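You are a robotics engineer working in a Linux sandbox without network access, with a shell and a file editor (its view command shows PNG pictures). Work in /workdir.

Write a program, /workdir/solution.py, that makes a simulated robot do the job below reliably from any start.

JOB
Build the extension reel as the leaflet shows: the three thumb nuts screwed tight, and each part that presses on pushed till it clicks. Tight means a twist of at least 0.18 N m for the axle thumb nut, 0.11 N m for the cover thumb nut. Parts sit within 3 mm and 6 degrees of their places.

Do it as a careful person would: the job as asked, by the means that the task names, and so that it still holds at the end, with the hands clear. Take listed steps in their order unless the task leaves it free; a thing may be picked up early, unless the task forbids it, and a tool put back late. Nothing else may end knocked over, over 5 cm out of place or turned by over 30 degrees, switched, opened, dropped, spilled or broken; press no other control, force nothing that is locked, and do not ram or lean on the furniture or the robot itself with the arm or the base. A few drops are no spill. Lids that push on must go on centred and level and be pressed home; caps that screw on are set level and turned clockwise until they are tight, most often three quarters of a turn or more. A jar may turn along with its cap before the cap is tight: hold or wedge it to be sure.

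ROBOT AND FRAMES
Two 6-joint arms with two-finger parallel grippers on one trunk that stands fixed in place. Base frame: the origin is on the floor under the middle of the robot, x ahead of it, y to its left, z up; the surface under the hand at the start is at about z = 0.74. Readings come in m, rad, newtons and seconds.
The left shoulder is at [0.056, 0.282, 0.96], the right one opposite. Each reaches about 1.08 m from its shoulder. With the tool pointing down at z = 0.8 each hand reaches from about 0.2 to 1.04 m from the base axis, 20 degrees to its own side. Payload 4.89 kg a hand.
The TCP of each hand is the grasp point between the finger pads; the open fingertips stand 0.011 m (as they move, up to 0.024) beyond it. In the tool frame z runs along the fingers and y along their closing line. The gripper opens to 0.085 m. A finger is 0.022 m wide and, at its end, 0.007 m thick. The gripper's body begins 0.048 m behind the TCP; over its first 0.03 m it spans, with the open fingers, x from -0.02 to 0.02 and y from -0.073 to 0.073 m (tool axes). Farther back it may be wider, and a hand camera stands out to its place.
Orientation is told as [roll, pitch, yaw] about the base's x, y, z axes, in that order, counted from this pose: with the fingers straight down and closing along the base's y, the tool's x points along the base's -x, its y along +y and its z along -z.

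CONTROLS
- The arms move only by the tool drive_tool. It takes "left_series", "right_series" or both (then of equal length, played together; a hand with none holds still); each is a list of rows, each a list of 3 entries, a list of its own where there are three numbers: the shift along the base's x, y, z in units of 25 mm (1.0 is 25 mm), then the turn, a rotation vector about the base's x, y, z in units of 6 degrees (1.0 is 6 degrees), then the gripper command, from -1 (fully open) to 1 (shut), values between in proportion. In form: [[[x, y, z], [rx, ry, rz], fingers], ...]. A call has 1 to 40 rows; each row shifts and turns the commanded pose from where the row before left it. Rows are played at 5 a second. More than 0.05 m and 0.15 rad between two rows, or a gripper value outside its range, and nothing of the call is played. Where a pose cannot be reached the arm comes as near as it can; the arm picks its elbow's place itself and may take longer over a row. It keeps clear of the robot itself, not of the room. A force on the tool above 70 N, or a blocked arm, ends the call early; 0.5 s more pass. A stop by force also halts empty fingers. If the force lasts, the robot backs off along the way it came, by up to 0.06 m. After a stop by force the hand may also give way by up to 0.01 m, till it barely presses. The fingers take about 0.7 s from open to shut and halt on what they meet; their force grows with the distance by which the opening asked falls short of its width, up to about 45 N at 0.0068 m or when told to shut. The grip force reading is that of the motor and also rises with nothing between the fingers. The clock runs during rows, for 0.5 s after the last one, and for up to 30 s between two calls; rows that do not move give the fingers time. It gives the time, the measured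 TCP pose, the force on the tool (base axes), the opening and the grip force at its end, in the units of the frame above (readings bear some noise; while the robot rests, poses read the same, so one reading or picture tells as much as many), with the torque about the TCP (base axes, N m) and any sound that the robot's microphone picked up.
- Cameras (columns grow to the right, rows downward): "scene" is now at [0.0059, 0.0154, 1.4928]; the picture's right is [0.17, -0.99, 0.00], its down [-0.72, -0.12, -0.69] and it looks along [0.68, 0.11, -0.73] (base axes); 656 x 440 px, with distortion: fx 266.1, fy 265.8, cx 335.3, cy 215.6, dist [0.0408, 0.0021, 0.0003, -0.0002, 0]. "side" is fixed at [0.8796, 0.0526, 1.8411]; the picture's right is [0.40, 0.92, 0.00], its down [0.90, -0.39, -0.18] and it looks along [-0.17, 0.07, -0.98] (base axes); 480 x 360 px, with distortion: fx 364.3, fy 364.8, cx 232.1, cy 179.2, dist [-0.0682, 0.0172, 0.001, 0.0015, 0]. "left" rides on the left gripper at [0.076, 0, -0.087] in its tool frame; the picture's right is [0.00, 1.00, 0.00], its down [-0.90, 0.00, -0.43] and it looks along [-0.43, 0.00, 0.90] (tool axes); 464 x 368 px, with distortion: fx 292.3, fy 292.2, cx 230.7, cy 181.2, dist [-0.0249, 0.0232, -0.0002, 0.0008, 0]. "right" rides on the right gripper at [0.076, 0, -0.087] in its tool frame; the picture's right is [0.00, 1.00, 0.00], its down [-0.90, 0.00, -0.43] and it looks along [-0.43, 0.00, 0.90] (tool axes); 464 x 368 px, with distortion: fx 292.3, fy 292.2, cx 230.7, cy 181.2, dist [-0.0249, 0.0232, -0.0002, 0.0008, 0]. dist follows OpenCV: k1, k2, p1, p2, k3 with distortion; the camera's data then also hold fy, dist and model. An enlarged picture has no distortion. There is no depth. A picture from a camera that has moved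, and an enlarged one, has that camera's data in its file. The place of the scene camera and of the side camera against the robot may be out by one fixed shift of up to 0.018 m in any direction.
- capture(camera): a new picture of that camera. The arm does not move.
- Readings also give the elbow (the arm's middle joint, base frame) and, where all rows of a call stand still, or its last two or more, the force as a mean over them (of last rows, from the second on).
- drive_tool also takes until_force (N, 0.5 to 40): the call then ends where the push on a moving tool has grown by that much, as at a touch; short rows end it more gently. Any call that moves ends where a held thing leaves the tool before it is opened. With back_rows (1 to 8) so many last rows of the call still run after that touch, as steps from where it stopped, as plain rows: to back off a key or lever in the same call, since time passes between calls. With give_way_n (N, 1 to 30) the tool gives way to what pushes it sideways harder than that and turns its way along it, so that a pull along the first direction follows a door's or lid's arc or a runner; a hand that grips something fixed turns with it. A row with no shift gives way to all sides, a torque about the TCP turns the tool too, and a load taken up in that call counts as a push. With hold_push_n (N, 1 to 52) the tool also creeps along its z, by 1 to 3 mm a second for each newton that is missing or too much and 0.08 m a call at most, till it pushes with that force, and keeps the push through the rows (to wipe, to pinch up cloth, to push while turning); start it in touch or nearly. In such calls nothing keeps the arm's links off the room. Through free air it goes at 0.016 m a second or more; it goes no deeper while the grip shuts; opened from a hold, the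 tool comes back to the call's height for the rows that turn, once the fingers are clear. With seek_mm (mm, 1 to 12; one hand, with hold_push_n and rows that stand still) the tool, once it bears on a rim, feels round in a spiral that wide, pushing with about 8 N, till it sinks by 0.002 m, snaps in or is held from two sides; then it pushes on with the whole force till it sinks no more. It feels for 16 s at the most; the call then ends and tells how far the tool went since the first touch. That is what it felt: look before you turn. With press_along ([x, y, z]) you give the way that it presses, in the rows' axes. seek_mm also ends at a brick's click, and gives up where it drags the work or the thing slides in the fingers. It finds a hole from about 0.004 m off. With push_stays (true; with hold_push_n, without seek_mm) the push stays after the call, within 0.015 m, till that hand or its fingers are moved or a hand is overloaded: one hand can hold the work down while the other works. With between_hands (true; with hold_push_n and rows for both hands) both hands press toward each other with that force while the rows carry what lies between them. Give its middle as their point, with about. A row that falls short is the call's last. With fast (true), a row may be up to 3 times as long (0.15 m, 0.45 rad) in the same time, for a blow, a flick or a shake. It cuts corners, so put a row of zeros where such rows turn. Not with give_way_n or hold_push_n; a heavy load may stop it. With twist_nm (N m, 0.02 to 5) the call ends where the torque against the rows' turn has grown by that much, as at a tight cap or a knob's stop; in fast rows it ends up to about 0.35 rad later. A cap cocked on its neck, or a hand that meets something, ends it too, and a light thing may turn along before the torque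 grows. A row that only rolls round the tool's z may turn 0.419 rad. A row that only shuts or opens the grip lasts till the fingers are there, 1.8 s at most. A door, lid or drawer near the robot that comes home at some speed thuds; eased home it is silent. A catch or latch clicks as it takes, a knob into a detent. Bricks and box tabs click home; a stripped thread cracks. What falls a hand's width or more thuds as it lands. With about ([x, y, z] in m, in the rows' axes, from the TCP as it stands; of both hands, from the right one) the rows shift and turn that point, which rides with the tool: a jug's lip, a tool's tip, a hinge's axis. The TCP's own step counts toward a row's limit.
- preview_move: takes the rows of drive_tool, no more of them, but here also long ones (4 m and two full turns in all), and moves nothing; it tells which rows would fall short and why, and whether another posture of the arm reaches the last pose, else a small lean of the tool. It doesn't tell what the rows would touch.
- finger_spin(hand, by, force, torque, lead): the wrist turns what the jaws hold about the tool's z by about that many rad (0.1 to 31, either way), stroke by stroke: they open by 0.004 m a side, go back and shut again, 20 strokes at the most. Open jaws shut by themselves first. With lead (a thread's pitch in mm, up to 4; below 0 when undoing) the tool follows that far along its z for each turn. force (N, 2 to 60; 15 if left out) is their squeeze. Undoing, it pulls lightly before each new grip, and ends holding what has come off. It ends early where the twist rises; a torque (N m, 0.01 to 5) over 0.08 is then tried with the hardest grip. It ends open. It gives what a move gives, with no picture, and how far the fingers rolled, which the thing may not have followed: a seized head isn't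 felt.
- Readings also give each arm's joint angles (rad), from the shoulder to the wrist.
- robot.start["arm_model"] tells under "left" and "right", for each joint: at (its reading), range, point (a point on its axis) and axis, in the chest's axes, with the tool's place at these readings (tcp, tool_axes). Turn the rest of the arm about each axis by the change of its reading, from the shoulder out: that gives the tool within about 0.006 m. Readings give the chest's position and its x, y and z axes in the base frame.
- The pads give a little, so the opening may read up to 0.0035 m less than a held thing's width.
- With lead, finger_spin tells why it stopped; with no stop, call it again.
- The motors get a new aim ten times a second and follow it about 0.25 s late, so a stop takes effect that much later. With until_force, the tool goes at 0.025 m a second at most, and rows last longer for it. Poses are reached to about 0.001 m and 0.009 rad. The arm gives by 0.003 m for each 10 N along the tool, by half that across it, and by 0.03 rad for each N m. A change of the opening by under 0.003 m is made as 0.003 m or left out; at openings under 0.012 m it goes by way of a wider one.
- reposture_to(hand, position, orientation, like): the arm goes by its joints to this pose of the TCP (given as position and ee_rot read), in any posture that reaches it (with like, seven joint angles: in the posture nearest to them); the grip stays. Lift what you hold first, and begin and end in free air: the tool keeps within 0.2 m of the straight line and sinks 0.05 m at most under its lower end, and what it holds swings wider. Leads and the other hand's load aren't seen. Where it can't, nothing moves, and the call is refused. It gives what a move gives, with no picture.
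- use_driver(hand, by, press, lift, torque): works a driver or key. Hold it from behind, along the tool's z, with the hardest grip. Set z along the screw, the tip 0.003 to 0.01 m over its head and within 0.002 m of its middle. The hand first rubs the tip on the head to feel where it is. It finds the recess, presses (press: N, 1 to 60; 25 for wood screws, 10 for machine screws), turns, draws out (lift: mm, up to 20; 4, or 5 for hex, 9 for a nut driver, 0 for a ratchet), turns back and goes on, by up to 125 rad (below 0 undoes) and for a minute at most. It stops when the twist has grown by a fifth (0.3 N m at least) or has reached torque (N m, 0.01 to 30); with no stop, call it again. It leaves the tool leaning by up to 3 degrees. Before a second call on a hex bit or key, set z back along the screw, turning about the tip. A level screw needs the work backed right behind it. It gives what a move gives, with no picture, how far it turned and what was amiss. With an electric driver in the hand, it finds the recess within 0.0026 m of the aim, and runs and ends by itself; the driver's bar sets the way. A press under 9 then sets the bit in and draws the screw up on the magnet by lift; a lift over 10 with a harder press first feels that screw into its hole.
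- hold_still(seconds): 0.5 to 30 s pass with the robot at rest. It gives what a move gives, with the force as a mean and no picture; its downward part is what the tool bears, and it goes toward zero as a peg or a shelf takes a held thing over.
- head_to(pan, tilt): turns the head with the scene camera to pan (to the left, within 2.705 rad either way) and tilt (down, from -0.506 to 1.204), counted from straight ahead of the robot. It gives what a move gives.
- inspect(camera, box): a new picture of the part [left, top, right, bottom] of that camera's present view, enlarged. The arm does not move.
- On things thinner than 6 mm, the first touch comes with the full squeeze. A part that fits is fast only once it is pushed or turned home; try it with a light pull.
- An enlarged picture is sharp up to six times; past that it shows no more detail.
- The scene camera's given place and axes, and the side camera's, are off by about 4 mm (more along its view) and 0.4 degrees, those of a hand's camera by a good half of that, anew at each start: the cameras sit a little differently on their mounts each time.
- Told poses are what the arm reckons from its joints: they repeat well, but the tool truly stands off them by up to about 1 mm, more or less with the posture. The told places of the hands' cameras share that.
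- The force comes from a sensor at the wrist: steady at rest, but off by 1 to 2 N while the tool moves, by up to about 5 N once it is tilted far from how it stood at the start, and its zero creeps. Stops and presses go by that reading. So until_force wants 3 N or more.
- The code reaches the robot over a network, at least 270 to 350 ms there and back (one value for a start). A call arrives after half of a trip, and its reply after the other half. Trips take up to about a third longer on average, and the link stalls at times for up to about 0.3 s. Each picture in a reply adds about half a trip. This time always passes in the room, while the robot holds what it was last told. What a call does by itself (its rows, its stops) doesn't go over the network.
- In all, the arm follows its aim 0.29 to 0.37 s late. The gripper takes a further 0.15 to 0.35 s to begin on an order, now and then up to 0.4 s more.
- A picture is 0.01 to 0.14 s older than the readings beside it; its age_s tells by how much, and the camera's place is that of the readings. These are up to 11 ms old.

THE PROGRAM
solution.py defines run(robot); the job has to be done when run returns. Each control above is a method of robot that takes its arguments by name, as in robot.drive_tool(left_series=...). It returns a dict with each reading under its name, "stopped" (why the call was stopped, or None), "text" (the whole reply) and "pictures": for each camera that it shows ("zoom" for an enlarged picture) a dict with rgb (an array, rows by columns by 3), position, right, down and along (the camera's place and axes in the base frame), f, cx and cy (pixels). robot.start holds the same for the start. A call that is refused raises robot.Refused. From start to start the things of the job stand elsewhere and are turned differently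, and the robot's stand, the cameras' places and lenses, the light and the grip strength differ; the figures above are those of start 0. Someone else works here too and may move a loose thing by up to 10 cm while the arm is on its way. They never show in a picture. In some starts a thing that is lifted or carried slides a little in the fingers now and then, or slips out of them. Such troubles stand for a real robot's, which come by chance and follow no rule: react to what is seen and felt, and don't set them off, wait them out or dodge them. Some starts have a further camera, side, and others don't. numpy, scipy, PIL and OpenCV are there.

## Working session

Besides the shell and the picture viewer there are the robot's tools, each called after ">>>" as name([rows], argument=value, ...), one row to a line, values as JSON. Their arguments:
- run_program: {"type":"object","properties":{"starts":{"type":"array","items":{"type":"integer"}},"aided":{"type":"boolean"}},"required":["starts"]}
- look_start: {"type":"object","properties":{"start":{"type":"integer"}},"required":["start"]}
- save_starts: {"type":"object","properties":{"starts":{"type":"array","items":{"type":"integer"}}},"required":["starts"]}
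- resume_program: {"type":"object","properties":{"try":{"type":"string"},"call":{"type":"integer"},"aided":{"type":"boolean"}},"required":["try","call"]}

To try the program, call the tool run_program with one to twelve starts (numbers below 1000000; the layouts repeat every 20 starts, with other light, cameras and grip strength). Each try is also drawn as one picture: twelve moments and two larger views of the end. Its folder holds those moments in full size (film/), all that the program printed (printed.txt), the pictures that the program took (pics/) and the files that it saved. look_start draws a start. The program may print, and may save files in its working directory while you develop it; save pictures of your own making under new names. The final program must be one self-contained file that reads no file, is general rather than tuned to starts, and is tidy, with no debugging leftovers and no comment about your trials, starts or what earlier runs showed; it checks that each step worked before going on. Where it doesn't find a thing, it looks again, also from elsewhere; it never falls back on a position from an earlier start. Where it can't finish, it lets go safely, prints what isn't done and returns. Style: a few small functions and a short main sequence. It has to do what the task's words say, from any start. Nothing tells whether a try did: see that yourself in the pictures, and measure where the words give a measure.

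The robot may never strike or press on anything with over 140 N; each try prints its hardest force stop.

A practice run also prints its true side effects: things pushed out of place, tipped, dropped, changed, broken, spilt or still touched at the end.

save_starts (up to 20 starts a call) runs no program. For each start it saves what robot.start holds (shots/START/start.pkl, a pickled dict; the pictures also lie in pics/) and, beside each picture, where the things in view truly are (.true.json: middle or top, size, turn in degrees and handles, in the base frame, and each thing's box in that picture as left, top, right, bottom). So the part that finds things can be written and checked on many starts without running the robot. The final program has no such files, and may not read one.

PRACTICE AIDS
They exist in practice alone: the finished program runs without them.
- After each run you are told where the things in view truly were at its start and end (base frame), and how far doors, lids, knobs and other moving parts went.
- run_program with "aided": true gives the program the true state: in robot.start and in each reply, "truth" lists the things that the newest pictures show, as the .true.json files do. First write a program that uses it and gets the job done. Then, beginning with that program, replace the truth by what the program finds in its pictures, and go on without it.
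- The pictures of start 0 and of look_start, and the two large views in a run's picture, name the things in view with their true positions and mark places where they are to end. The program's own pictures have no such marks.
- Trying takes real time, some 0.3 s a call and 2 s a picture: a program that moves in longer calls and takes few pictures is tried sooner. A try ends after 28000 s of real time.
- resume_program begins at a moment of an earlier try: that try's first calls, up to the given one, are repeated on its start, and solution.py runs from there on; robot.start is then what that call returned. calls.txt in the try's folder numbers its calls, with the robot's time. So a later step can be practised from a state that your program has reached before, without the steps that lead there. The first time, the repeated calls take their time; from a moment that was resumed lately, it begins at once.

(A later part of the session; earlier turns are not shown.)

```bash
cd /workdir/dev; cat p5_world.py p6_arm.py p7_plan.py
```

```text
# ---------------------------------------------------------------- the room to move in

CELL, CORNER = 2 * MM, np.array([-0.2, -1.2])
BOARD_THICKNESS = 12 * MM


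def fingertip(width):
    """How far the fingertips stand beyond the TCP at an opening."""
    return np.sqrt(0.05715 ** 2 - (width / 2 - 0.006) ** 2) - 0.033


def gripper_boxes(width):
    """The gripper as boxes in the tool frame: pads, their backs and their links first, then the body and camera."""
    half, tip = width / 2 / MM, fingertip(width) / MM
    fingers = [(22, 7, tip - 38, tip, half + 3.5), (16, 7, tip - 38, tip - 6, half + 10), (28, 32, tip - 58, tip - 38, half + 14)]
    return [*[block(*box, (0, side * y)) for *box, y in fingers for side in (1, -1)],
            block(40, 146, -100, -62), block(40, 40, -100, -48), block(93, 80, -150, -80, (-6.5, 0)),
            block(40, 32, -115, -80, (82, 0))]


def skin(points, gap):
    """Points on the surface of the box that bounds these."""
    axes = [np.linspace(a, b, int(np.ceil((b - a) / gap)) + 1) for a, b in zip(points.min(0), points.max(0))]
    grid = np.stack(np.meshgrid(*axes), -1).reshape(-1, 3)
    return grid[((grid == grid.min(0)) | (grid == grid.max(0))).any(1)]


class Terrain:
    """The heights of all that stands on the table."""

    def __init__(self, places, table):
        self.table = table
        self.heights = np.full((1200, 850), table, np.float32)
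        bodies = [moved(p, solid) for name, p in places.items() for solid in shape_of(name).body]
        for solid in sorted(bodies, key=lambda points: points[:, 2].max()):
            outline = cv2.convexHull(np.round((solid[:, :2] - CORNER) / CELL * 16).astype(np.int32))
            cv2.fillConvexPoly(self.heights, outline, float(solid[:, 2].max()), shift=4)
        self.widened = {0: self.heights}

    def height(self, points, margin=0):
        """The greatest height within a margin (in cells) of each point."""
        if margin not in self.widened:
            self.widened[margin] = cv2.dilate(self.heights, np.ones((2 * margin + 1,) * 2))
        column, row = np.moveaxis(np.round(np.nan_to_num(points[..., :2] - CORNER) / CELL).astype(int), -1, 0)
        return self.widened[margin][row.clip(0, 1199), column.clip(0, 849)]

    def gap(self, poses, points, margin):
        """For each pose, the least height of these points over the terrain."""
        gaps = [np.zeros(0)]
        for first in range(0, len(poses), 500):
            some = poses[first:first + 500]
            placed = points @ some[:, :3, :3].transpose(0, 2, 1) + some[:, None, :3, 3]
            gaps.append((placed[..., 2] - self.height(placed, margin)).min(1))
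        return np.concatenate(gaps)

    def clearance(self, side, hands, width, margin=1):
        """For each hand pose, the gripper's least height over the terrain; -1 where the arm cannot be there."""
        hands = np.reshape(hands, (-1, 4, 4))
        angles, bones = posture(side, hands)
        fits = ~np.isnan(angles).any(1) & (bones[..., 2] - 0.065 > self.height(bones, 42)).all(1)
        boxes, result = gripper_boxes(width), np.full(len(hands), -1.0)
        fingers = np.vstack([skin(box, 6 * MM) for box in boxes[:4]])
        body = np.vstack([skin(box, 18 * MM) for box in boxes[4:]])
        result[fits] = np.minimum(self.gap(hands[fits], fingers, margin), self.gap(hands[fits], body, margin + 4) - 3 * MM)
        return result

    def in_sight(self, eyes, targets):
        rays = targets[..., None, :] + (eyes - targets)[..., None, :] * np.linspace(0.2, 1, 30)[:, None] ** 2
        return (rays[..., 2] > self.height(rays)).all(-1)


class Chart:
    """The colours of the work place seen from above, for telling where a part may lie."""

    def __init__(self, places, terrain, views):
        self.points = moved(places["board"], np.mgrid[-0.2:0.3:CELL, -0.64:0.64:CELL, :1].transpose(3, 1, 2, 0)[0])
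        self.points[..., 2] = terrain.height(self.points)
        self.board = np.abs(self.points[..., 2] - places["board"][2, 3]) < MM
        above, layers = self.points + 6 * MM * Z, []
        for view in views:
            seen = view.shows(above.reshape(-1, 3)).reshape(self.board.shape)
            seen[seen] = terrain.in_sight(view.camera[:3, 3], above[seen])
            layers.append(np.where(seen[..., None], view.tints(view.project(above)), np.nan))
        self.tints = np.array(layers)

    def under(self, places, names, over=0.0):
        """Where one of the named things is uppermost, and higher than a level."""
        heights = Terrain({name: places[name] for name in names if name in places}, 0).height(self.points, 4)
        return heights > np.maximum(over, self.points[..., 2] - MM)

    def contrast(self, places):
        """How much each point of the bare board differs in brightness from the board around it."""
        bare = self.board & ~self.under(places, PARTS) & (np.abs(self.tints[..., 2]) < 0.15)
        light = np.nan_to_num(self.tints[..., 0])
        sums, counts = (gaussian_filter(layers, (0, 8, 8)) for layers in (light * bare, 1.0 * bare))
        return np.where(self.board, 1 - np.exp(-((light - sums / (counts + 1e-6)) / 0.15) ** 2), 1)

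    def spots(self, name, places, hint=None):
        """Yields the spots that look most like the part, leaving out those that known things account for."""
        tint, radius = PARTS[name].tint, shape_of(name).radius
        spread = np.array([{WHITE: 0.25, GREY: 0.35}.get(tint, 0.5), 0.13, 0.13])
        likeness = np.exp(-0.5 * (((self.tints - tint) / spread) ** 2).sum(-1)) * (self.contrast(places) if tint in PALE else 1)
        likeness = np.nansum(likeness, axis=0) / np.isfinite(likeness).sum(0).clip(1)
        likeness *= ~self.under(places, ["leaflet", *kin_of(name), *["shell"] * (tint in (BLACK, GREY))])
        likeness *= ~self.under(places, ["board"], places["board"][2, 3] + 0.04)
        blobs = gaussian_filter(likeness, radius / CELL / 2) - gaussian_filter(likeness, radius / CELL * 1.5)
        if hint is not None:
            blobs *= 1 + np.exp(-((self.points - hint)[..., :2] ** 2).sum(2) / 0.12 ** 2)
        while blobs.max() > 0.04:
            spot = self.points[np.unravel_index(blobs.argmax(), blobs.shape)]
            VAL.append(blobs.max()) # DEV
            blobs[np.linalg.norm(self.points[..., :2] - spot[:2], axis=2) < max(radius, 0.02)] = 0
            yield spot
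VAL = [] # DEV


# ---------------------------------------------------------------- one arm

OPEN = 0.085
REST = np.zeros(6)
DETOUR = np.array([2 * MM, 2 * MM, 3 * MM, 0.02, 0.02, 0.02])


class Trouble(Exception):
    """A step did not work out."""


class Hopeless(Exception):
    """A step is not worth another attempt."""


@functools.cache
def hull_points(name):
    points = shape_of(name).points
    outer, faces = skin(points, 8 * MM), faces_of(points)
    return np.vstack([points[::2], outer[(outer @ faces[:, :3].T + faces[:, 3]).max(1) < 3 * MM]])


class Arm:
    def __init__(self, robot, side):
        self.robot, self.side, self.reading = robot, side, robot.start
        self.opening = OPEN
        self.mount = np.eye(4)      # how the camera sits against where it is told to be
        self.skew = np.zeros(6)     # from the told TCP to the one that goes with the told camera
        self.grey = np.zeros(3)     # the tint that the board has for its camera
        self.load = None            # the name of the part in the fingers
        self.held = np.eye(4)       # and its pose in the tool frame
        self.clicked = False        # whether a click was heard since this was last cleared
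        self.goal = np.eye(4)       # where it last set out for
        self.shunned = []           # the goals that led to a mishap
        self.home = pose([0.45, 0.5, 1.05] if side == "left" else [0.42, -0.33, 1.05], DOWN)
        picture = robot.start["pictures"][side]
        self.lens = picture["f"], np.array([picture["cx"], picture["cy"]]), np.array(picture["rgb"].shape[1::-1])

    def read(self, name):
        return np.array(self.reading[f"{self.side}_{name}"])

    @property
    def hand(self):
        roll, pitch, yaw = self.read("ee_rot")
        return nudged(pose(self.read("position"), turn(Z * yaw) @ turn(Y * pitch) @ turn(X * roll) @ DOWN), self.skew)

    @property
    def width(self):
        return float(self.read("grip_width"))

    @property
    def roll(self):
        """The wrist's angle, counted to the left with the fingers pointing down."""
        return self.read("joint angles")[-1] * MIRROR[self.side][1, 1]

    def play(self, steps, **options):
        """Plays steps (shift and turn in the base frame); returns why they were stopped, if they were."""
        grip = float(np.clip(1 - 2 * self.opening / OPEN, -1, 1))
        rows = [[(step[:3] / 0.025).tolist(), (step[3:] / np.radians(6)).tolist(), grip] for step in steps]
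        for first in range(0, len(rows), 40):
            self.reading = self.robot.drive_tool(**{f"{self.side}_series": rows[first:first + 40]}, **options)
            self.clicked |= any(sound in str(self.reading.get("heard")) for sound in ("snap", "click"))
            if self.reading["stopped"]:
                break
        return self.reading["stopped"]

    def way(self, start, goal, stride):
        """Poses on the straight line from start to goal, turning as the joints would."""
        first, last = posture(self.side, [start, goal])[0]
        swing = np.linalg.norm(difference(goal, start)[3:])
        by_joints = not np.isnan(first + last).any() and np.abs(last - first).max() > 0.3
        if by_joints:
            swing = max(np.linalg.norm(turn_vector(hand_rotation(self.side, first + (last - first) * (t + 0.1))
                                                   @ hand_rotation(self.side, first + (last - first) * t).T))
                        for t in (0, 0.3, 0.6, 0.9)) * 10
        count = int(max(np.linalg.norm(goal[:3, 3] - start[:3, 3]) / stride, swing / 0.135)) + 1
        poses = [nudged(start, difference(goal, start) * k / count) for k in range(1, count)]
        for k, p in enumerate(poses if by_joints else (), 1):
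            p[:3, :3] = hand_rotation(self.side, first + (last - first) * k / count)
        return [*poses, goal]

    def move(self, *goals):
        """Goes straight through the goals."""
        poses = [self.hand]
        for goal in goals:
            poses += [*self.way(poses[-1], goal, 0.03 if self.load else 0.045), goal]
        stopped = self.play([difference(b, a) for a, b in zip(poses, poses[1:])])
        if stopped:
            raise Trouble(f"the {self.side} arm was {stopped}")

    def shift(self, by, stride=0.015, **options):
        """Shifts the hand without turning it; tells whether it was stopped."""
        count = int(np.linalg.norm(by) / stride) + 1
        return bool(self.play([np.r_[by / count, 0, 0, 0]] * count, **options))

    def feel(self, by, force, stride=3 * MM):
        """Shifts the hand slowly; tells whether it met something on the way."""
        return self.shift(by, stride, until_force=force)

    def push(self, force, rows=6, **options):
        """Presses straight down with a force."""
        return self.play([REST] * rows, hold_push_n=force, press_along=[0, 0, -1], **options)

    def settle(self, goal):
        """Takes out what is left of the way to the goal, by a detour since the joints do not follow tiny steps."""
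        for _ in range(3):
            error = difference(goal, self.hand)
            if np.linalg.norm(error[:2]) < 0.45 * MM and np.abs(error[3:]).max() < 0.0055:
                return
            self.move(nudged(goal, DETOUR), goal)

    def room(self, terrain, hands):
        """The clearance that gripper and load have in passing through these poses."""
        hands = np.reshape(hands, (-1, 4, 4))
        gaps = terrain.clearance(self.side, hands, max(self.width, self.opening), 4)
        return np.minimum(gaps, terrain.gap(hands, moved(self.held, hull_points(self.load)), 4)) if self.load else gaps

    def route(self, terrain, start, goal):
        """Stops on a way that passes well over all things and is tight only right above its ends; empty if there is none."""
        ends = np.array([start, goal])
        tight = self.room(terrain, ends) - 4 * MM
        for lift, pull in sorted(itertools.product((0, 0.03, 0.06, 0.1, 0.16), (0, 0.04, 0.1, 0.2)), key=sum):
            level = max(start[2, 3], goal[2, 3]) + lift
            stops = [shifted(p, [-pull, 0, level - p[2, 3]]) for p in ends] if lift or pull else []
            poses = np.array([p for a, b in zip([start, *stops], [*stops, goal]) for p in self.way(a, b, 5 * MM)])
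            apart = poses[:, None] - ends
            aside = np.linalg.norm(apart[..., :2, 3], axis=2) + 0.07 * np.linalg.norm(apart[..., :3, :3], axis=(2, 3))
            needed = np.where(aside < 3 * MM, tight, tight.clip(-0.02) + 1.5 * aside).min(1)
            if (self.room(terrain, poses) >= np.minimum(needed, 0.025 if self.load else 0.017)).all():
                return [*stops, goal]
        return []

    def travel(self, terrain, goal):
        """Goes to the goal, if need be by way of an easy pose."""
        self.goal = goal
        if stops := self.route(terrain, self.hand, goal):
            return self.move(*stops)
        for easy in (pose([0.6, 0.2 * MIRROR[self.side][1, 1], 1.0], DOWN), self.home):
            if (first := self.route(terrain, self.hand, easy)) and (second := self.route(terrain, easy, goal)):
                note('DETOUR') # DEV
                return self.move(*first, *second)
        raise Trouble(f"the {self.side} arm found no free way")

    def fingers(self, opening):
        self.opening = float(np.clip(opening, 0, OPEN))
        self.play([REST])

    def look(self, target, radius):
        """A picture of what lies within the radius of the target."""
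        f, centre, size = self.lens
        seen = moved(inverse(self.hand @ CAMERA @ self.mount), target)
        half = np.minimum(max(f * radius / seen[2], size[1] / 12) * size / size[1], size / 2)
        middle = np.clip(seen[:2] / seen[2] * f + centre, half, size - half)
        box = np.round(np.r_[middle - half, middle + half]).astype(int).tolist()
        view = View(self.robot.inspect(camera=self.side, box=box)["pictures"]["zoom"], self.mount, self.grey)
        self.skew = self.skew + difference(view.told @ inverse(CAMERA), self.hand)
        view.screens = view.fingers = [faces_of(moved(self.hand, box)) for box in gripper_boxes(self.width)[:6]]
        return view

    def vantages(self, terrain, target, aim):
        """Free hand poses that have the target at the aim (tool frame), what each costs, and their lines of sight."""
        away = unit((target - MIRROR[self.side][:3, :3] @ PAN_AXIS) * [1, 1, 0])
        leans = [np.cross(away, Z) * angle for angle in (0, 0.15, 0.3, 0.5, 0.7, -0.25)] + [0.3 * away, -0.3 * away]
        rotations = [turn(lean) @ turn(Z * yaw) @ DOWN for lean in leans for yaw in np.radians(np.arange(0, 360, 22.5))]
        options = np.array([pose(target - rotation @ aim * far, rotation) for far in (1, 1.6) for rotation in rotations])
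        options = options[(self.room(terrain, options) > 0.018) & np.isfinite(posture(self.side, options + pose(5 * MM * away) - pose())[0][:, 0])]
        if not len(options):
            raise Trouble(f"the {self.side} arm cannot look at {np.round(target, 2)}")
        eyes = (options @ CAMERA)[:, :3, 3]
        costs = 2 * ~terrain.in_sight(eyes, target) + 0.04 * posture(self.side, options)[0][:, 5] ** 2
        costs += 8 * np.linalg.norm(options[:, :3, 3] - target, axis=1)
        return options, costs, (eyes - target) / np.linalg.norm(eyes - target, axis=1)[:, None]

    def survey(self, terrain, sights, height, facing=np.zeros(3)):
        """Pictures of each sight (a point and a radius) from two sides, if possible from near the line of facing."""
        self.opening = OPEN
        options, costs, rays = self.vantages(terrain, np.mean([point for point, _ in sights], axis=0), height * Z)
        fingers = options[:, :3, 2]
        costs += 1.5 * np.linalg.norm(fingers + Z, axis=1) - 2 * np.abs(rays @ facing).clip(0, 0.45)
        totals = costs + costs[:, None] + np.linalg.norm(fingers - fingers[:, None], axis=2)
        totals -= 5 * np.linalg.norm(rays - rays[:, None], axis=2).clip(0, 0.95)
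        pair, views = options[list(np.unravel_index(totals.argmin(), totals.shape))], []
        rolls = posture(self.side, [self.hand, *pair])[0][:, 5]
        for vantage in pair[np.argsort(np.abs(rolls[1:] - rolls[0]))]:
            self.travel(terrain, vantage)
            views += [self.look(point, radius) for point, radius in sights]
        return views

    def look_down(self, terrain, target):
        """A wide, steep picture from high above the target."""
        self.opening = OPEN
        options, costs, rays = self.vantages(terrain, target, np.array([-0.046, 0, 0.274]))
        costs += 0.2 * np.abs(posture(self.side, options)[0][:, 5]) - 2.5 * rays[:, 2]
        self.travel(terrain, options[costs.argmin()])
        return self.look(target, 1.0)


# ---------------------------------------------------------------- choosing a grip

SLACK = 8 * MM
LEANS = np.radians(np.arange(-168.75, 181, 11.25))


@dataclass
class Move:
    """A part's way from where it is to a target, in one grip of one arm."""
    cost: float
    arm: Arm
    width: float
    grip: np.ndarray      # the hand in the part's frame
    start: np.ndarray     # the part's pose before
    target: np.ndarray    # and after


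def grips_across(face, leans, floor):
    """Hand poses whose pads close along y on a face (corners in mm), by where their tips are, and how poor a hold each is."""
    (left, low), (right, high) = np.array(face) * MM
    points = np.mgrid[left:right:9j, :1, low:high:16j].reshape(3, -1).T
    tips = np.mgrid[-13.5:14:1.5, :1, max(floor, face[0][1] - 14):face[1][1] + 11:1.5].reshape(3, -1).T * MM
    plenty = max(1, (high - low) * max(right - left, 12 * MM) / (200 * MM ** 2))
    hands, costs = [], []
    for lean in leans:
        axes = turn(Y * lean) @ DOWN
        across, _, ahead = np.moveaxis((points - tips[:, None]) @ axes, -1, 0)
        borne = (np.abs(across) < 10 * MM) & (ahead < -MM) & (ahead > -0.036)
        hold = (borne.mean(1) * plenty).clip(0, 1) ** (0.5 if right > left else 1)
        off_middle = np.abs((across * borne).sum(1) / borne.sum(1).clip(1)) + 0.5 * np.abs(tips[:, 0])
        good = (hold > 0.35) & (off_middle < 12 * MM) & (tips[:, 2] - 11 * MM * abs(np.sin(lean)) > (floor - 0.1) * MM)
        hands += [pose(tip, axes) for tip in tips[good]]
        costs += list((3 * (1 - hold) + 80 * off_middle + 10 * (-ahead.min(1)))[good])
    return np.array(hands), np.array(costs)


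@functools.cache
def grips_on(name):
    """For each way of closing on a part's sides: the width, hand poses in the part's frame, and their costs."""
    part, ways = PARTS[name], []
    leans = [0] if part.tint == ORANGE else LEANS[np.abs(LEANS) < (1.6 if part.floor > 0 else 4)]
    for quarter in range(max(1, 4 // part.alike)):
        breadth, width = np.roll(part.widths, quarter)
        half = np.clip(breadth / 2 - 2, 0, 9)
        if width:
            hands, costs = grips_across(((-half, part.zone[0]), (half, part.zone[1])), leans, part.floor)
            ways.append((width * MM, pose(rotation=turn(Z * quarter * np.pi / 2)) @ hands @ pose(-Z * fingertip(width * MM)), costs))
    return ways


@functools.cache
def end_grips_on(name):
    """The same for closing on a part's foot and top."""
    part, height = PARTS[name], shape_of(name).points[:, 2].max()
    foot, aside = (15 * MM, 24 * MM) if name == HANDLE else (0, 0)
    half = min(filter(None, part.widths)) / 2 - 2
    hands, costs = grips_across(((-half, -half), (half, half)), [0] if part.alike == ROUND else LEANS, -99)
    hands = pose([0, aside, (height + foot) / 2], turn(X * np.pi / 2)) @ hands
    if name == HANDLE:
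        finger = skin(block(22, 0, -38, 0), 3 * MM) @ hands[:, :3, :3].transpose(0, 2, 1) + hands[:, None, :3, 3]
        clear = (np.abs(np.abs(finger[..., :2]) - [0, 45 * MM]).max(2) > 8 * MM).all(1)
        hands, costs = hands[clear], costs[clear]
    return [(height - foot, hands @ pose(-Z * fingertip(height - foot), turn(Z * roll)), costs + 1) for roll in (0, np.pi)]


@functools.cache
def spare_grips_on(name):
    """The same for holds that only serve to move a part or turn it over: by a peg of the handle, or by the widest rim."""
    points = shape_of(name).points / MM
    radii = np.hypot(*points[:, :2].T)
    if name == HANDLE:
        width, frame = 8.9 * MM, pose([0, 45 * MM, 15 * MM], FACES["down"])
        hands, costs = grips_across(((-3, 2), (3, 14)), LEANS[np.abs(LEANS) < 1.2], 0.5)
    elif PARTS[name].alike == ROUND and name != WASHER:
        width, frame, rim = 2 * radii.max() * MM, pose(), points[radii > radii.max() - 0.3, 2]
        hands, costs = grips_across(((0, rim.min()), (0, rim.max())), LEANS, -99)
    else:
        return []
    return [(width, frame @ hands @ pose(-Z * fingertip(width)), costs + 0.5)]


def turned_alike(name, p):
    """The poses of a part that do not differ from p; of a round part that leans, one has its y level."""
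    count = PARTS[name].alike
    first = np.arctan2(p[2, 1], p[2, 0]) if count == ROUND and tilt_of(p) % 172 > 8 else 0
    return np.array([p @ pose(rotation=turn(Z * (first + 2 * np.pi * k / count))) for k in range(count)])


def most_like(name, p, other):
    """Of the poses that do not differ from p, the one that is turned most like the other."""
    return max(turned_alike(name, p), key=lambda q: np.trace(q[:3, :3].T @ other[:3, :3]))


def hand_costs(arm, terrain, hands, width, give=0.0, steepness=1.0, margin=1):
    """How awkward each of these hand poses is; infinite where the fingers would need more than give of room."""
    shape, hands = hands.shape[:-2], hands.reshape(-1, 4, 4)
    tilt = np.arccos((-hands[:, 2, 2]).clip(-1, 1))
    pads = np.vstack(gripper_boxes(width)[:2] + gripper_boxes(width + SLACK)[:2])
    gaps = np.full(len(hands), -1.0)
    some = (tilt < 1.25) & (np.abs(hands[:, 2, 1]) < 0.6)
    gaps[some] = terrain.gap(hands[some], pads, 1)
    some = gaps > 1.5 * MM - give
    gaps[some] = np.minimum(gaps[some], terrain.clearance(arm.side, hands[some], width + SLACK, margin))
    some = gaps > 1.5 * MM - give
    raised = hands[some] + pose(0.05 * Z) - pose()
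    angles, room = posture(arm.side, raised)[0], gaps[some] / MM
    costs = np.full(len(hands), np.inf)
    costs[some] = (steepness * (tilt[some] / 0.8) ** 2 + 6 * hands[some, 2, 1] ** 2
                   + 0.15 * (4 - room).clip(0) + 0.3 * (1.5 - room).clip(0)
                   + 0.05 * angles[:, 5] ** 2 + 3 * (0.6 - angles[:, 2]).clip(0) + 2 * (np.abs(angles[:, 4] - 1.57) - 0.9).clip(0))
    for goal in arm.shunned:
        costs += 2 * np.exp(-(((hands - goal)[:, :3] / [0.8, 0.8, 0.8, 0.12]) ** 2).sum((1, 2)))
    return np.nan_to_num(costs, nan=np.inf, posinf=np.inf).reshape(shape)


def target_costs(arm, terrain, name, targets, grips, width, seating):
    """What it costs to bring the part to each target in each grip."""
    part, hands = PARTS[name], targets @ grips[:, None]
    if not seating:
        return hand_costs(arm, terrain, hands, width, max(0, 1.5 - part.floor) * MM, 0.7)
    costs = hand_costs(arm, terrain, hands, width, (part.entry - 3) * MM, 8, 0)
    costs[grips[:, 2, 2] > -0.8] = np.inf
    if part.finish == "screw":
        costs[(grips[:, 2, 2] > -0.999) | (np.abs(grips[:, 0, 3]) > 0.1 * MM)] = np.inf
    return costs


def best_move(arms, terrain, name, p, targets, seating, ways):
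    """The least awkward way to take the part from pose p to one of the targets, or None."""
    starts, moves = turned_alike(name, p), []
    for arm, (width, grips, costs) in itertools.product(arms, ways):
        picking = hand_costs(arm, terrain, starts @ grips[:, None], width) + costs[:, None]
        usable = np.isfinite(picking).any(1)
        grips, picking = grips[usable], picking[usable]
        if usable.any():
            placing = target_costs(arm, terrain, name, targets, grips, width, seating)
            totals = picking.min(1) + placing.min(1)
            k = totals.argmin()
            moves.append(Move(totals[k], arm, width, grips[k], starts[picking[k].argmin()], targets[placing[k].argmin()]))
    return min((move for move in moves if np.isfinite(move.cost)), key=lambda move: move.cost, default=None)
```

```bash
cd /workdir/dev; cat p8_bench.py devlib.py
```

```text
# ---------------------------------------------------------------- finding things

class Bench:
    """The two arms, and where things were last seen."""

    def __init__(self, robot):
        self.robot = robot
        self.arms = [Arm(robot, "left"), Arm(robot, "right")]
        self.places = {}            # the poses of all things whose place is known
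        self.hints = {}             # where parts were last seen or held before they were missed
        self.fitted = ["shell"]     # what is part of the reel by now
        self.fast = set()           # and has clicked, or has been screwed on
        self.active = None

    def terrain(self, without=None):
        places = {name: p for name, p in self.places.items() if name != without}
        return Terrain(places, self.places["board"][2, 3] - BOARD_THICKNESS)

    def use(self, arm):
        """Gives the work place to this arm (or to none), the other one going home."""
        if self.active not in (None, arm):
            self.active.opening = OPEN
            self.active.travel(self.terrain(), self.active.home)
        self.active = arm

    def arm_for(self, point):
        return self.arms[int(point[1] < self.places["board"][1, 3])]

    def screen(self, views, name, p):
        """Tells the views what stands between them and a part at pose p."""
        probes = moved(p, shape_of(name).points[::3])
        solids = [faces @ inverse(other) for key, other in self.places.items()
                  if key not in (name, "board", "leaflet") for faces in shape_of(key).faces]
        for view in views:
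            view.screens = view.fingers + [faces for faces in solids if crosses(faces, view.camera[:3, 3], probes).any()]

    def find_shell(self):
        """Finds the shell and its board roughly, from the head."""
        station = Shape([], [oblong(300, 800, 0, (5, 0)), ring(92.8, 52.8), ring(88.6, 52.8)])
        height, width = self.robot.start["pictures"]["scene"]["rgb"].shape[:2]
        for pan in (0.0, 0.3, -0.3):
            self.robot.head_to(pan=pan, tilt=0.8)
            box = [width // 5, height // 7, width * 4 // 5, height * 3 // 4]
            views = [View(self.robot.inspect(camera="scene", box=box)["pictures"]["zoom"])]
            tries = [guess(SHAPES["shell"], [np.eye(3)], np.array([x, y, 0.78]), views, 0.04, 0)
                     for x, y in itertools.product(np.arange(0.5, 1, 0.08), np.arange(-0.4, 0.41, 0.08))]
            fits = [refine(station, p, views, freedom((10, 10, 0.1), (0.1, 0.1, 2)), (15, 8)) for p in tries]
            shell = max(fits, key=lambda p: support(station, p, views)[1])
            note('scene', shell[:3, 3], support(station, shell, views)) # DEV
            if support(station, shell, views)[0] > 0.45:
                self.places = {"shell": shell, "board": shell, "leaflet": shell @ pose([0.17, 0.03, -BOARD_THICKNESS])}
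                return
        raise Trouble("the reel's shell is not to be seen")

    def calibrate(self, arm):
        """Finds how the hand's camera sits, from looks at the shell from far and near and a touch on its axle."""
        self.use(arm)
        shape, shell, views = SHAPES["shell"], self.places["shell"], []
        for height, radius, snap in ((0.19, 0.04, 25 * MM), (0.11, 0.025, 3 * MM), (0.05, 0.02, 2 * MM)):
            axle = moved(shell, 0.7 * AXLE_TOP)
            views += arm.survey(self.terrain(), [(axle, radius), (axle, 0.15)], height)
            for view in views:
                view.camera = view.told @ arm.mount
            shell = refine(shape, shell, views[::2], freedom((20, 20, 1), 0.02), (2, 1.2, 0.7), snap, calibrate=True)
            arm.mount = inverse(views[0].told) @ views[0].camera
            note('cal', shell[:3, 3] * 1e3, support(shape, shell, views[::2]), difference(arm.mount, np.eye(4)) * 1e3) # DEV
            if support(shape, shell, views[::2])[0] < 0.5:
                raise Trouble("the axle is not to be seen")
        shell = self.touch_axle(arm, shell)
        for view in views:
            view.camera = view.told @ arm.mount
        shell = refine(shape, shell, views, freedom((5, 5, 0.02), (0.02, 0.02, 2)), (2, 1.4, 1, 0.7, 0.5, 0.3, 0.3), calibrate=True)
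        arm.mount = inverse(views[0].told) @ views[0].camera
        note('calibrated', arm.side, shell[:3, 3] * 1e3, np.degrees(yaw_of(shell)), support(shape, shell, views), difference(arm.mount, np.eye(4)) * 1e3) # DEV
        self.places["shell"] = self.places["board"] = shell

    def touch_axle(self, arm, shell):
        """The shell's pose at the height at which a fingertip feels its axle."""
        arm.opening = 0.0
        stances = [pose(moved(shell, AXLE_TOP) + fingertip(0) * Z, turn(Z * yaw) @ DOWN) @ pose(3.5 * MM * Y) for yaw in (0, 1, -1)]
        stance = next((p for p in stances if np.isfinite(posture(arm.side, shifted(p, 0.03 * Z))[0]).all()), None)
        if stance is not None:
            arm.travel(self.terrain(), shifted(stance, 0.03 * Z))
            arm.shift(-0.022 * Z)
            if arm.feel(-0.016 * Z, 3, 1.2 * MM):
                note('touch', (arm.hand[2, 3] - stance[2, 3]) * 1e3, arm.read('contact_force')) # DEV
                shell = shifted(shell, (arm.hand[2, 3] - stance[2, 3]) * Z)
            arm.shift(0.04 * Z)
        return shell

    def overview(self, arm, offset=0.0):
        """Wide pictures of the arm's half of the table."""
        self.use(arm)
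        terrain, side = self.terrain(), MIRROR[arm.side][1, 1]
        views = [arm.look_down(terrain, moved(self.places["board"], [x + offset, (y - 2 * abs(offset)) * side, 0]))
                 for x, y in ((-0.1, 0.16), (0.1, 0.16), (0.1, 0.44), (-0.1, 0.44))]
        board = moved(self.places["board"], np.mgrid[-0.14:0.14:0.01, -0.39:0.39:0.01, :1].reshape(3, -1).T)
        board = board[terrain.height(board, 5) < board[:, 2] + MM]
        tints = np.vstack([view.tints(view.project(board[view.shows(board)])) for view in views])
        arm.grey += np.median(tints[np.abs(tints[:, 1]) < 0.2], axis=0)
        return views

    def find_room(self, views):
        """Finds the edges of the board, and the leaflet."""
        level, reaches = freedom((10, 10, 0.02), (0.02, 0.02, 2)), (10, 5, 3, 2)
        self.places["board"] = refine(SHAPES["board"], self.places["board"], views, level, reaches)
        shape, leaflet = SHAPES["leaflet"], self.places["leaflet"]
        for across in (0.08, 0.015):
            yaws = [turn(Z * yaw) for yaw in np.radians(np.arange(-6, 7, 1.5))]
            leaflet = guess(shape, yaws, moved(leaflet, shape.middle), views, across, 0)
        leaflet = refine(shape, leaflet, views, level, reaches)
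        if support(shape, leaflet, views)[0] > 0.5:
            self.places["leaflet"] = leaflet

    def find_corner(self, arm, near):
        """Takes a close look at the corner of the board that is near a point."""
        self.use(arm)
        board = self.places["board"]
        signs = np.sign(moved(inverse(board), near)) * [1, 1, 0]
        shape, corner = Shape([], [oblong(80, 80, 0, -40 * signs)]), board @ pose(signs * [0.15, 0.4, 0])
        views = arm.survey(self.terrain(), [(corner[:3, 3], 0.035)], 0.07)
        seen = refine(shape, corner, views, freedom((3, 3, 0.3), (0.01, 0.01, 0.3)), snap=3 * MM)
        note('corner', difference(seen, corner)[:3] * 1e3, support(shape, seen, views)) # DEV
        snap(views[0], [(shape, seen)], 'corner') # DEV
        self.places["board"] = shifted(board, difference(seen, corner)[:3] * [1, 1, 0])

    def identify(self, spot, names):
        """Looks closely at a spot and notes which of these parts lies there, if any."""
        arm, terrain, radius = self.arm_for(spot), self.terrain(), max(shape_of(name).radius for name in names)
        self.use(arm)
        low, high = (min(terrain.height(spot, round(reach / CELL)), terrain.table + 0.095) for reach in (0, 0.6 * radius))
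        spot, found = np.r_[spot[:2], (low + high) / 2], []
        views = arm.survey(terrain, [(spot + min(radius / 2, 0.02) * Z, max(1.4 * radius + 0.01, 0.04))], 0.07 + 0.7 * radius)
        for name in names:
            shape = shape_of(name)
            middle = spot + min(shape.radius / 2, 0.02) * Z
            self.screen(views, name, pose(middle - shape.middle))
            p = recognise(name, views, middle, 0.01 + 0.4 * shape.radius, 0.012 + (high - low) / 2)
            self.screen(views, name, p)
            (share, score), middle = support(shape, p, views), moved(p, shape.middle)
            note('identify', name, spot, 'tilt', tilt_of(p), (share, score), has_colour(name, p, views), (middle[2] - terrain.height(middle)) * 1e3) # DEV
            if share > 0.48 and has_colour(name, p, views) and middle[2] > terrain.height(middle) - 0.03:
                found.append((score, name, p))
                if share > 0.72:
                    break
        if found:
            _, name, p = max(found, key=lambda entry: entry[0])
            self.places[name] = p
            snap(views[0], [(shape_of(name), self.places[name])], name) # DEV

    def find_parts(self, views, names=PARTS):
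        """Looks for those of these parts whose places are not known, the big and clear ones first."""
        chart = Chart(self.places, self.terrain(), views)
        for name in sorted(names, key=lambda name: (PARTS[name].tint == GREY, -shape_of(name).radius)):
            hint = self.hints.get(name)
            spots = itertools.chain(itertools.islice(chart.spots(name, self.places, hint), 5), [hint])
            while name not in self.places and (spot := next(spots, None)) is not None:
                others = [other for other in kin_of(name) if other not in self.fitted and shape_of(other) is not shape_of(name)]
                self.identify(spot, [name, *[other for other in others if other not in self.places or len(names) == 1]])

    def take_stock(self, offset):
        """Finds all loose parts anew."""
        views = [view for arm in sorted(self.arms, key=lambda arm: arm is not self.active) for view in self.overview(arm, offset)]
        for name in set(PARTS) - set(self.fitted):
            self.forget(name)
        self.find_parts(views)

    def search(self, name):
        """Looks for a part where it was missed, then all over, and again from elsewhere."""
        if name in self.hints:
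            self.find_parts(self.overview(self.arm_for(self.hints[name])), [name])
        for offset in (0.05, -0.05):
            if name not in self.places:
                self.find_reel(self.active)
                self.take_stock(offset)
        if name not in self.places:
            raise Hopeless(f"the {name} is not to be found")

    def measure(self, arm, name):
        """Takes a close look at a loose part where it was last seen."""
        self.use(arm)
        shape, p = shape_of(name), self.places[name]
        middle = moved(p, shape.middle)
        views = arm.survey(self.terrain(), [(middle, shape.radius + 0.012)], 0.045 + 0.8 * shape.radius, p[:3, 0] * (name == GUIDE))
        self.screen(views, name, p)
        p = pin_down(name, refine(shape, p, views, freedom(3, 3), (1.5,), 4 * MM), views)
        if support(shape, p, views)[0] < 0.65:
            p = max(p, recognise(name, views, middle, 0.012 + 0.2 * shape.radius), key=lambda p: support(shape, p, views)[1])
        note('measure', name, arm.side, difference(p, self.places[name])[:3] * 1e3, 'tilt', tilt_of(p), support(shape, p, views)) # DEV
        snap(views[0], [(shape, p)], name) # DEV
        if support(shape, p, views)[0] < 0.44 or not has_colour(name, p, views, 2):
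            self.forget(name)
            raise Trouble(f"the {name} is not where it was")
        self.places[name] = p

    def measure_fitted(self, name):
        """Takes a close look at a fitted part and at what it sits on."""
        shape, base = shape_of(name), PARTS[name].base
        for _ in range(2):
            middle = moved(self.places[name], shape.middle)
            sights = [(middle, shape.radius + 0.012), (middle, max(0.07, shape.radius))]
            views = self.active.survey(self.terrain(), sights, 0.045 + 0.8 * shape.radius)
            if self.follow(self.rotor() if base == "reel drum" else base, views):
                break
            self.find_reel(self.active)
        views, p = views[::2], self.places[name]
        self.screen(views, name, p)
        tries = [refine(shape, p, views, freedom((1.5, 1.5, 3), 3), snap=jump) for jump in (0, 4 * MM)]
        p = max(tries, key=lambda p: support(shape, p, views)[1])
        note('fitted', name, difference(p, self.places[name])[:3] * 1e3, 'tilt', tilt_of(p), support(shape, p, views), has_colour(name, p, views, 2.5)) # DEV
        snap(views[0], [(shape, p)], name) # DEV
        if support(shape, p, views)[0] > (0.38 if has_colour(name, p, views, 2.5) else 0.65):
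            self.places[name] = p
        elif name not in self.fast:
            self.forget(name)
            raise Trouble(f"the {name} is not in its place")

    def forget(self, name):
        if name in self.places:
            self.hints[name] = moved(self.places.pop(name), shape_of(name).middle)
        self.fitted = [other for other in self.fitted if other != name]

    def seat(self, name):
        return self.places[PARTS[name].base] @ pose(np.array(PARTS[name].seat) * MM)

    def carry_along(self, name, p):
        """Notes that a fitted part is at pose p; the others shift with it, and those fixed to it turn too."""
        change, axle = p @ inverse(self.places[name]), self.places["shell"][:3, 3]
        shift = pose(moved(change, axle) - axle)
        for other in self.fitted:
            self.places[other] = (change if turns_freely(other) == turns_freely(name) else shift) @ self.places[other]

    def follow(self, name, views):
        """Notes how the reel has shifted, by a fitted part that the pictures show; tells whether they do."""
        shape, p, level = shape_of(name), self.places[name], freedom((3, 3, 1), (0.01, 0.01, 1.5))
        self.screen(views, name, p)
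        p = refine(shape, refine(shape, p, views, level, (1.5,), 3 * MM), views, level)
        note('follow', name, difference(p, self.places[name])[:3] * 1e3, np.degrees(difference(p, self.places[name])[5]), support(shape, p, views)) # DEV
        snap(views[0], [(shape, p)], name) # DEV
        if support(shape, p, views)[0] > 0.5:
            self.carry_along(name, p)
        return support(shape, p, views)[0] > 0.5

    def rotor(self):
        """The part that shows how the drum is turned."""
        return next((name for name in ("drum cover", "reel drum") if name in self.fitted), None)

    def find_again(self, name, shape, views, spans, yaws):
        """Finds a fitted part that may have shifted, searching ever smaller spans, and turned by one of these angles (degrees)."""
        p = self.places[name]
        rotations = [turn(Z * yaw) @ p[:3, :3] for yaw in np.radians(yaws)]
        for across in spans:
            p = guess(shape, rotations, moved(p, shape.middle), views, across, 0)
        p = refine(shape, p, views, freedom((3, 3, 1), (0.01, 0.01, 2)), (3, 2, 1.2, 0.7, 0.4, 0.25))
        note('find_again', name, difference(p, self.places[name])[:3] * 1e3, np.degrees(difference(p, self.places[name])[5]), support(shape, p, views)) # DEV
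        snap(views[0], [(shape, p)], name) # DEV
        if support(shape, p, views)[0] < 0.4:
            raise Trouble(f"the {name} is not to be seen")
        self.carry_along(name, p)

    def find_reel(self, arm):
        """Finds from above how the shell stands, and how the drum is turned in it."""
        self.use(arm)
        views = arm.survey(self.terrain(), [(moved(self.places["shell"], [0.02, 0, 0.03]), 1.0)], 0.19)
        self.find_again("shell", SHAPES["closed shell" if self.rotor() == "drum cover" else "shell"], views, (0.12, 0.05, 0.02, 0.008), np.arange(-40, 41, 2))
        if name := self.rotor():
            views = arm.survey(self.terrain(), [(moved(self.places["shell"], AXLE_TOP), 0.075)], 0.11)
            self.screen(views, name, self.places[name])
            self.find_again(name, shape_of(name), views, (0.006,), np.arange(-180, 180, 2) / PARTS[name].alike)

    def measure_seat(self, arm, name):
        """Takes a close look at where a part is to go."""
        self.use(arm)
        part = PARTS[name]
        marks = {"carrying handle": [(0, 45), (0, -45)], "drum cover": STUDS}.get(name, [(0, 0)])
        for _ in range(2):
            sights = [(moved(self.seat(name), np.array([*mark, part.entry]) * MM), 0.035 if part.alike == 1 else 0.022) for mark in marks]
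            if self.follow(part.base, arm.survey(self.terrain(), sights, 0.02 + 0.035 * len(marks))):
                return
            self.find_reel(arm)
        raise Trouble(f"the place for the {name} is not to be seen")


import pickle, time, re, traceback
T0 = time.time()
_print = print
def print(*a):
    if 'Stopped' in a[0]: _print(a[0][:120])
np.set_printoptions(precision=2, suppress=True, linewidth=250)
LOG = open('notes.txt', 'w')
class Rec:
    """dev: counts calls, keeps truth and zoom pictures"""
    def __init__(s, robot): s._r = robot; s.start = robot.start; s.n = 0; s.t = 0; s.log = []; s.truth = robot.start.get('truth'); Rec.me = s; s.fix()
    def fix(s):
        if STATE:
            s.n = STATE_N
            s.start = dict(s.start, pictures={c: s.capture(camera=c)['pictures'][c] for c in ('left', 'right', 'scene')})
    def __getattr__(s, n):
        f = getattr(s._r, n)
        if not callable(f) or n == 'Refused': return f
        def g(**k):
            s.n += 1
            r = f(**k); s.t = r.get('time_s', s.t); s.last = r
            if n == 'inspect' and r.get('heard'): LOG.write('SOUND %s\n' % r['heard'])
            if n == 'inspect': s.truth = r.get('truth')
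            elif r.get('stopped') or n not in ('drive_tool', 'capture') or 'hold_push_n' in k or re.search('sound|heard|click|thud|crack', r['text']):
                LOG.write('   [%d %s] %s\n' % (s.n, n, ' | '.join(l for l in r['text'].split('\n') if not re.match(r'(left|right)_|chest|head|time_s', l)))); LOG.flush()
            return r
        return g
def note(*a):
    def f(x):
        if isinstance(x, tuple): return '(' + ' '.join(map(f, x)) + ')'
        if isinstance(x, (float, np.floating)): return '%.2f' % x
        return str(x)
    LOG.write('%d %.0fs ' % (Rec.me.n, Rec.me.t) + ' '.join(map(f, a)) + '\n'); LOG.flush()
def keep(bench, tag, steps=None):
    if steps is not None: keep.left = list(steps)
    if tag == STOP: raise Hopeless('asked to stop')
    pickle.dump((bench.places, [(a.mount, a.skew, a.opening, a.grey) for a in bench.arms], bench.active and bench.active.side, bench.fitted, bench.fast, bench.hints, getattr(keep, 'left', None)), open('state_%d.pkl' % Rec.me.n, 'wb')); note('KEPT', tag)
def restore(bench, blob, steps):
    import base64
    bench.places, arms, side, bench.fitted, bench.fast, bench.hints, left = pickle.loads(base64.b64decode(blob))
    for a, (a.mount, a.skew, a.opening, a.grey) in zip(bench.arms, arms):
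        if a.side == side: bench.active = a
    for k in list(steps):
        if k not in left: del steps[k]
SHOTS = []
def snap(view, items, tag='', prior=None):
    im = np.clip(view.image * 1.3, 0, 255).astype(np.uint8)
    for sh, p in items:
        for x, y in view.outline(sh, p, 6)[1]: im[int(round(y)), int(round(x))] = (255, 255, 0)
    cv2.putText(im, '%d %s' % (Rec.me.n, tag), (4, 14), 0, 0.45, (0, 255, 0))
    cv2.imwrite('s_%04d_%03d.jpg' % (Rec.me.n, len(SHOTS)), im[:, :, ::-1])
    SHOTS.append((Rec.me.n, tag, [k for k in SHAPES if SHAPES[k] is items[0][0]], items[0][1], prior)); pickle.dump(SHOTS, open('snaps.pkl', 'wb'))
```

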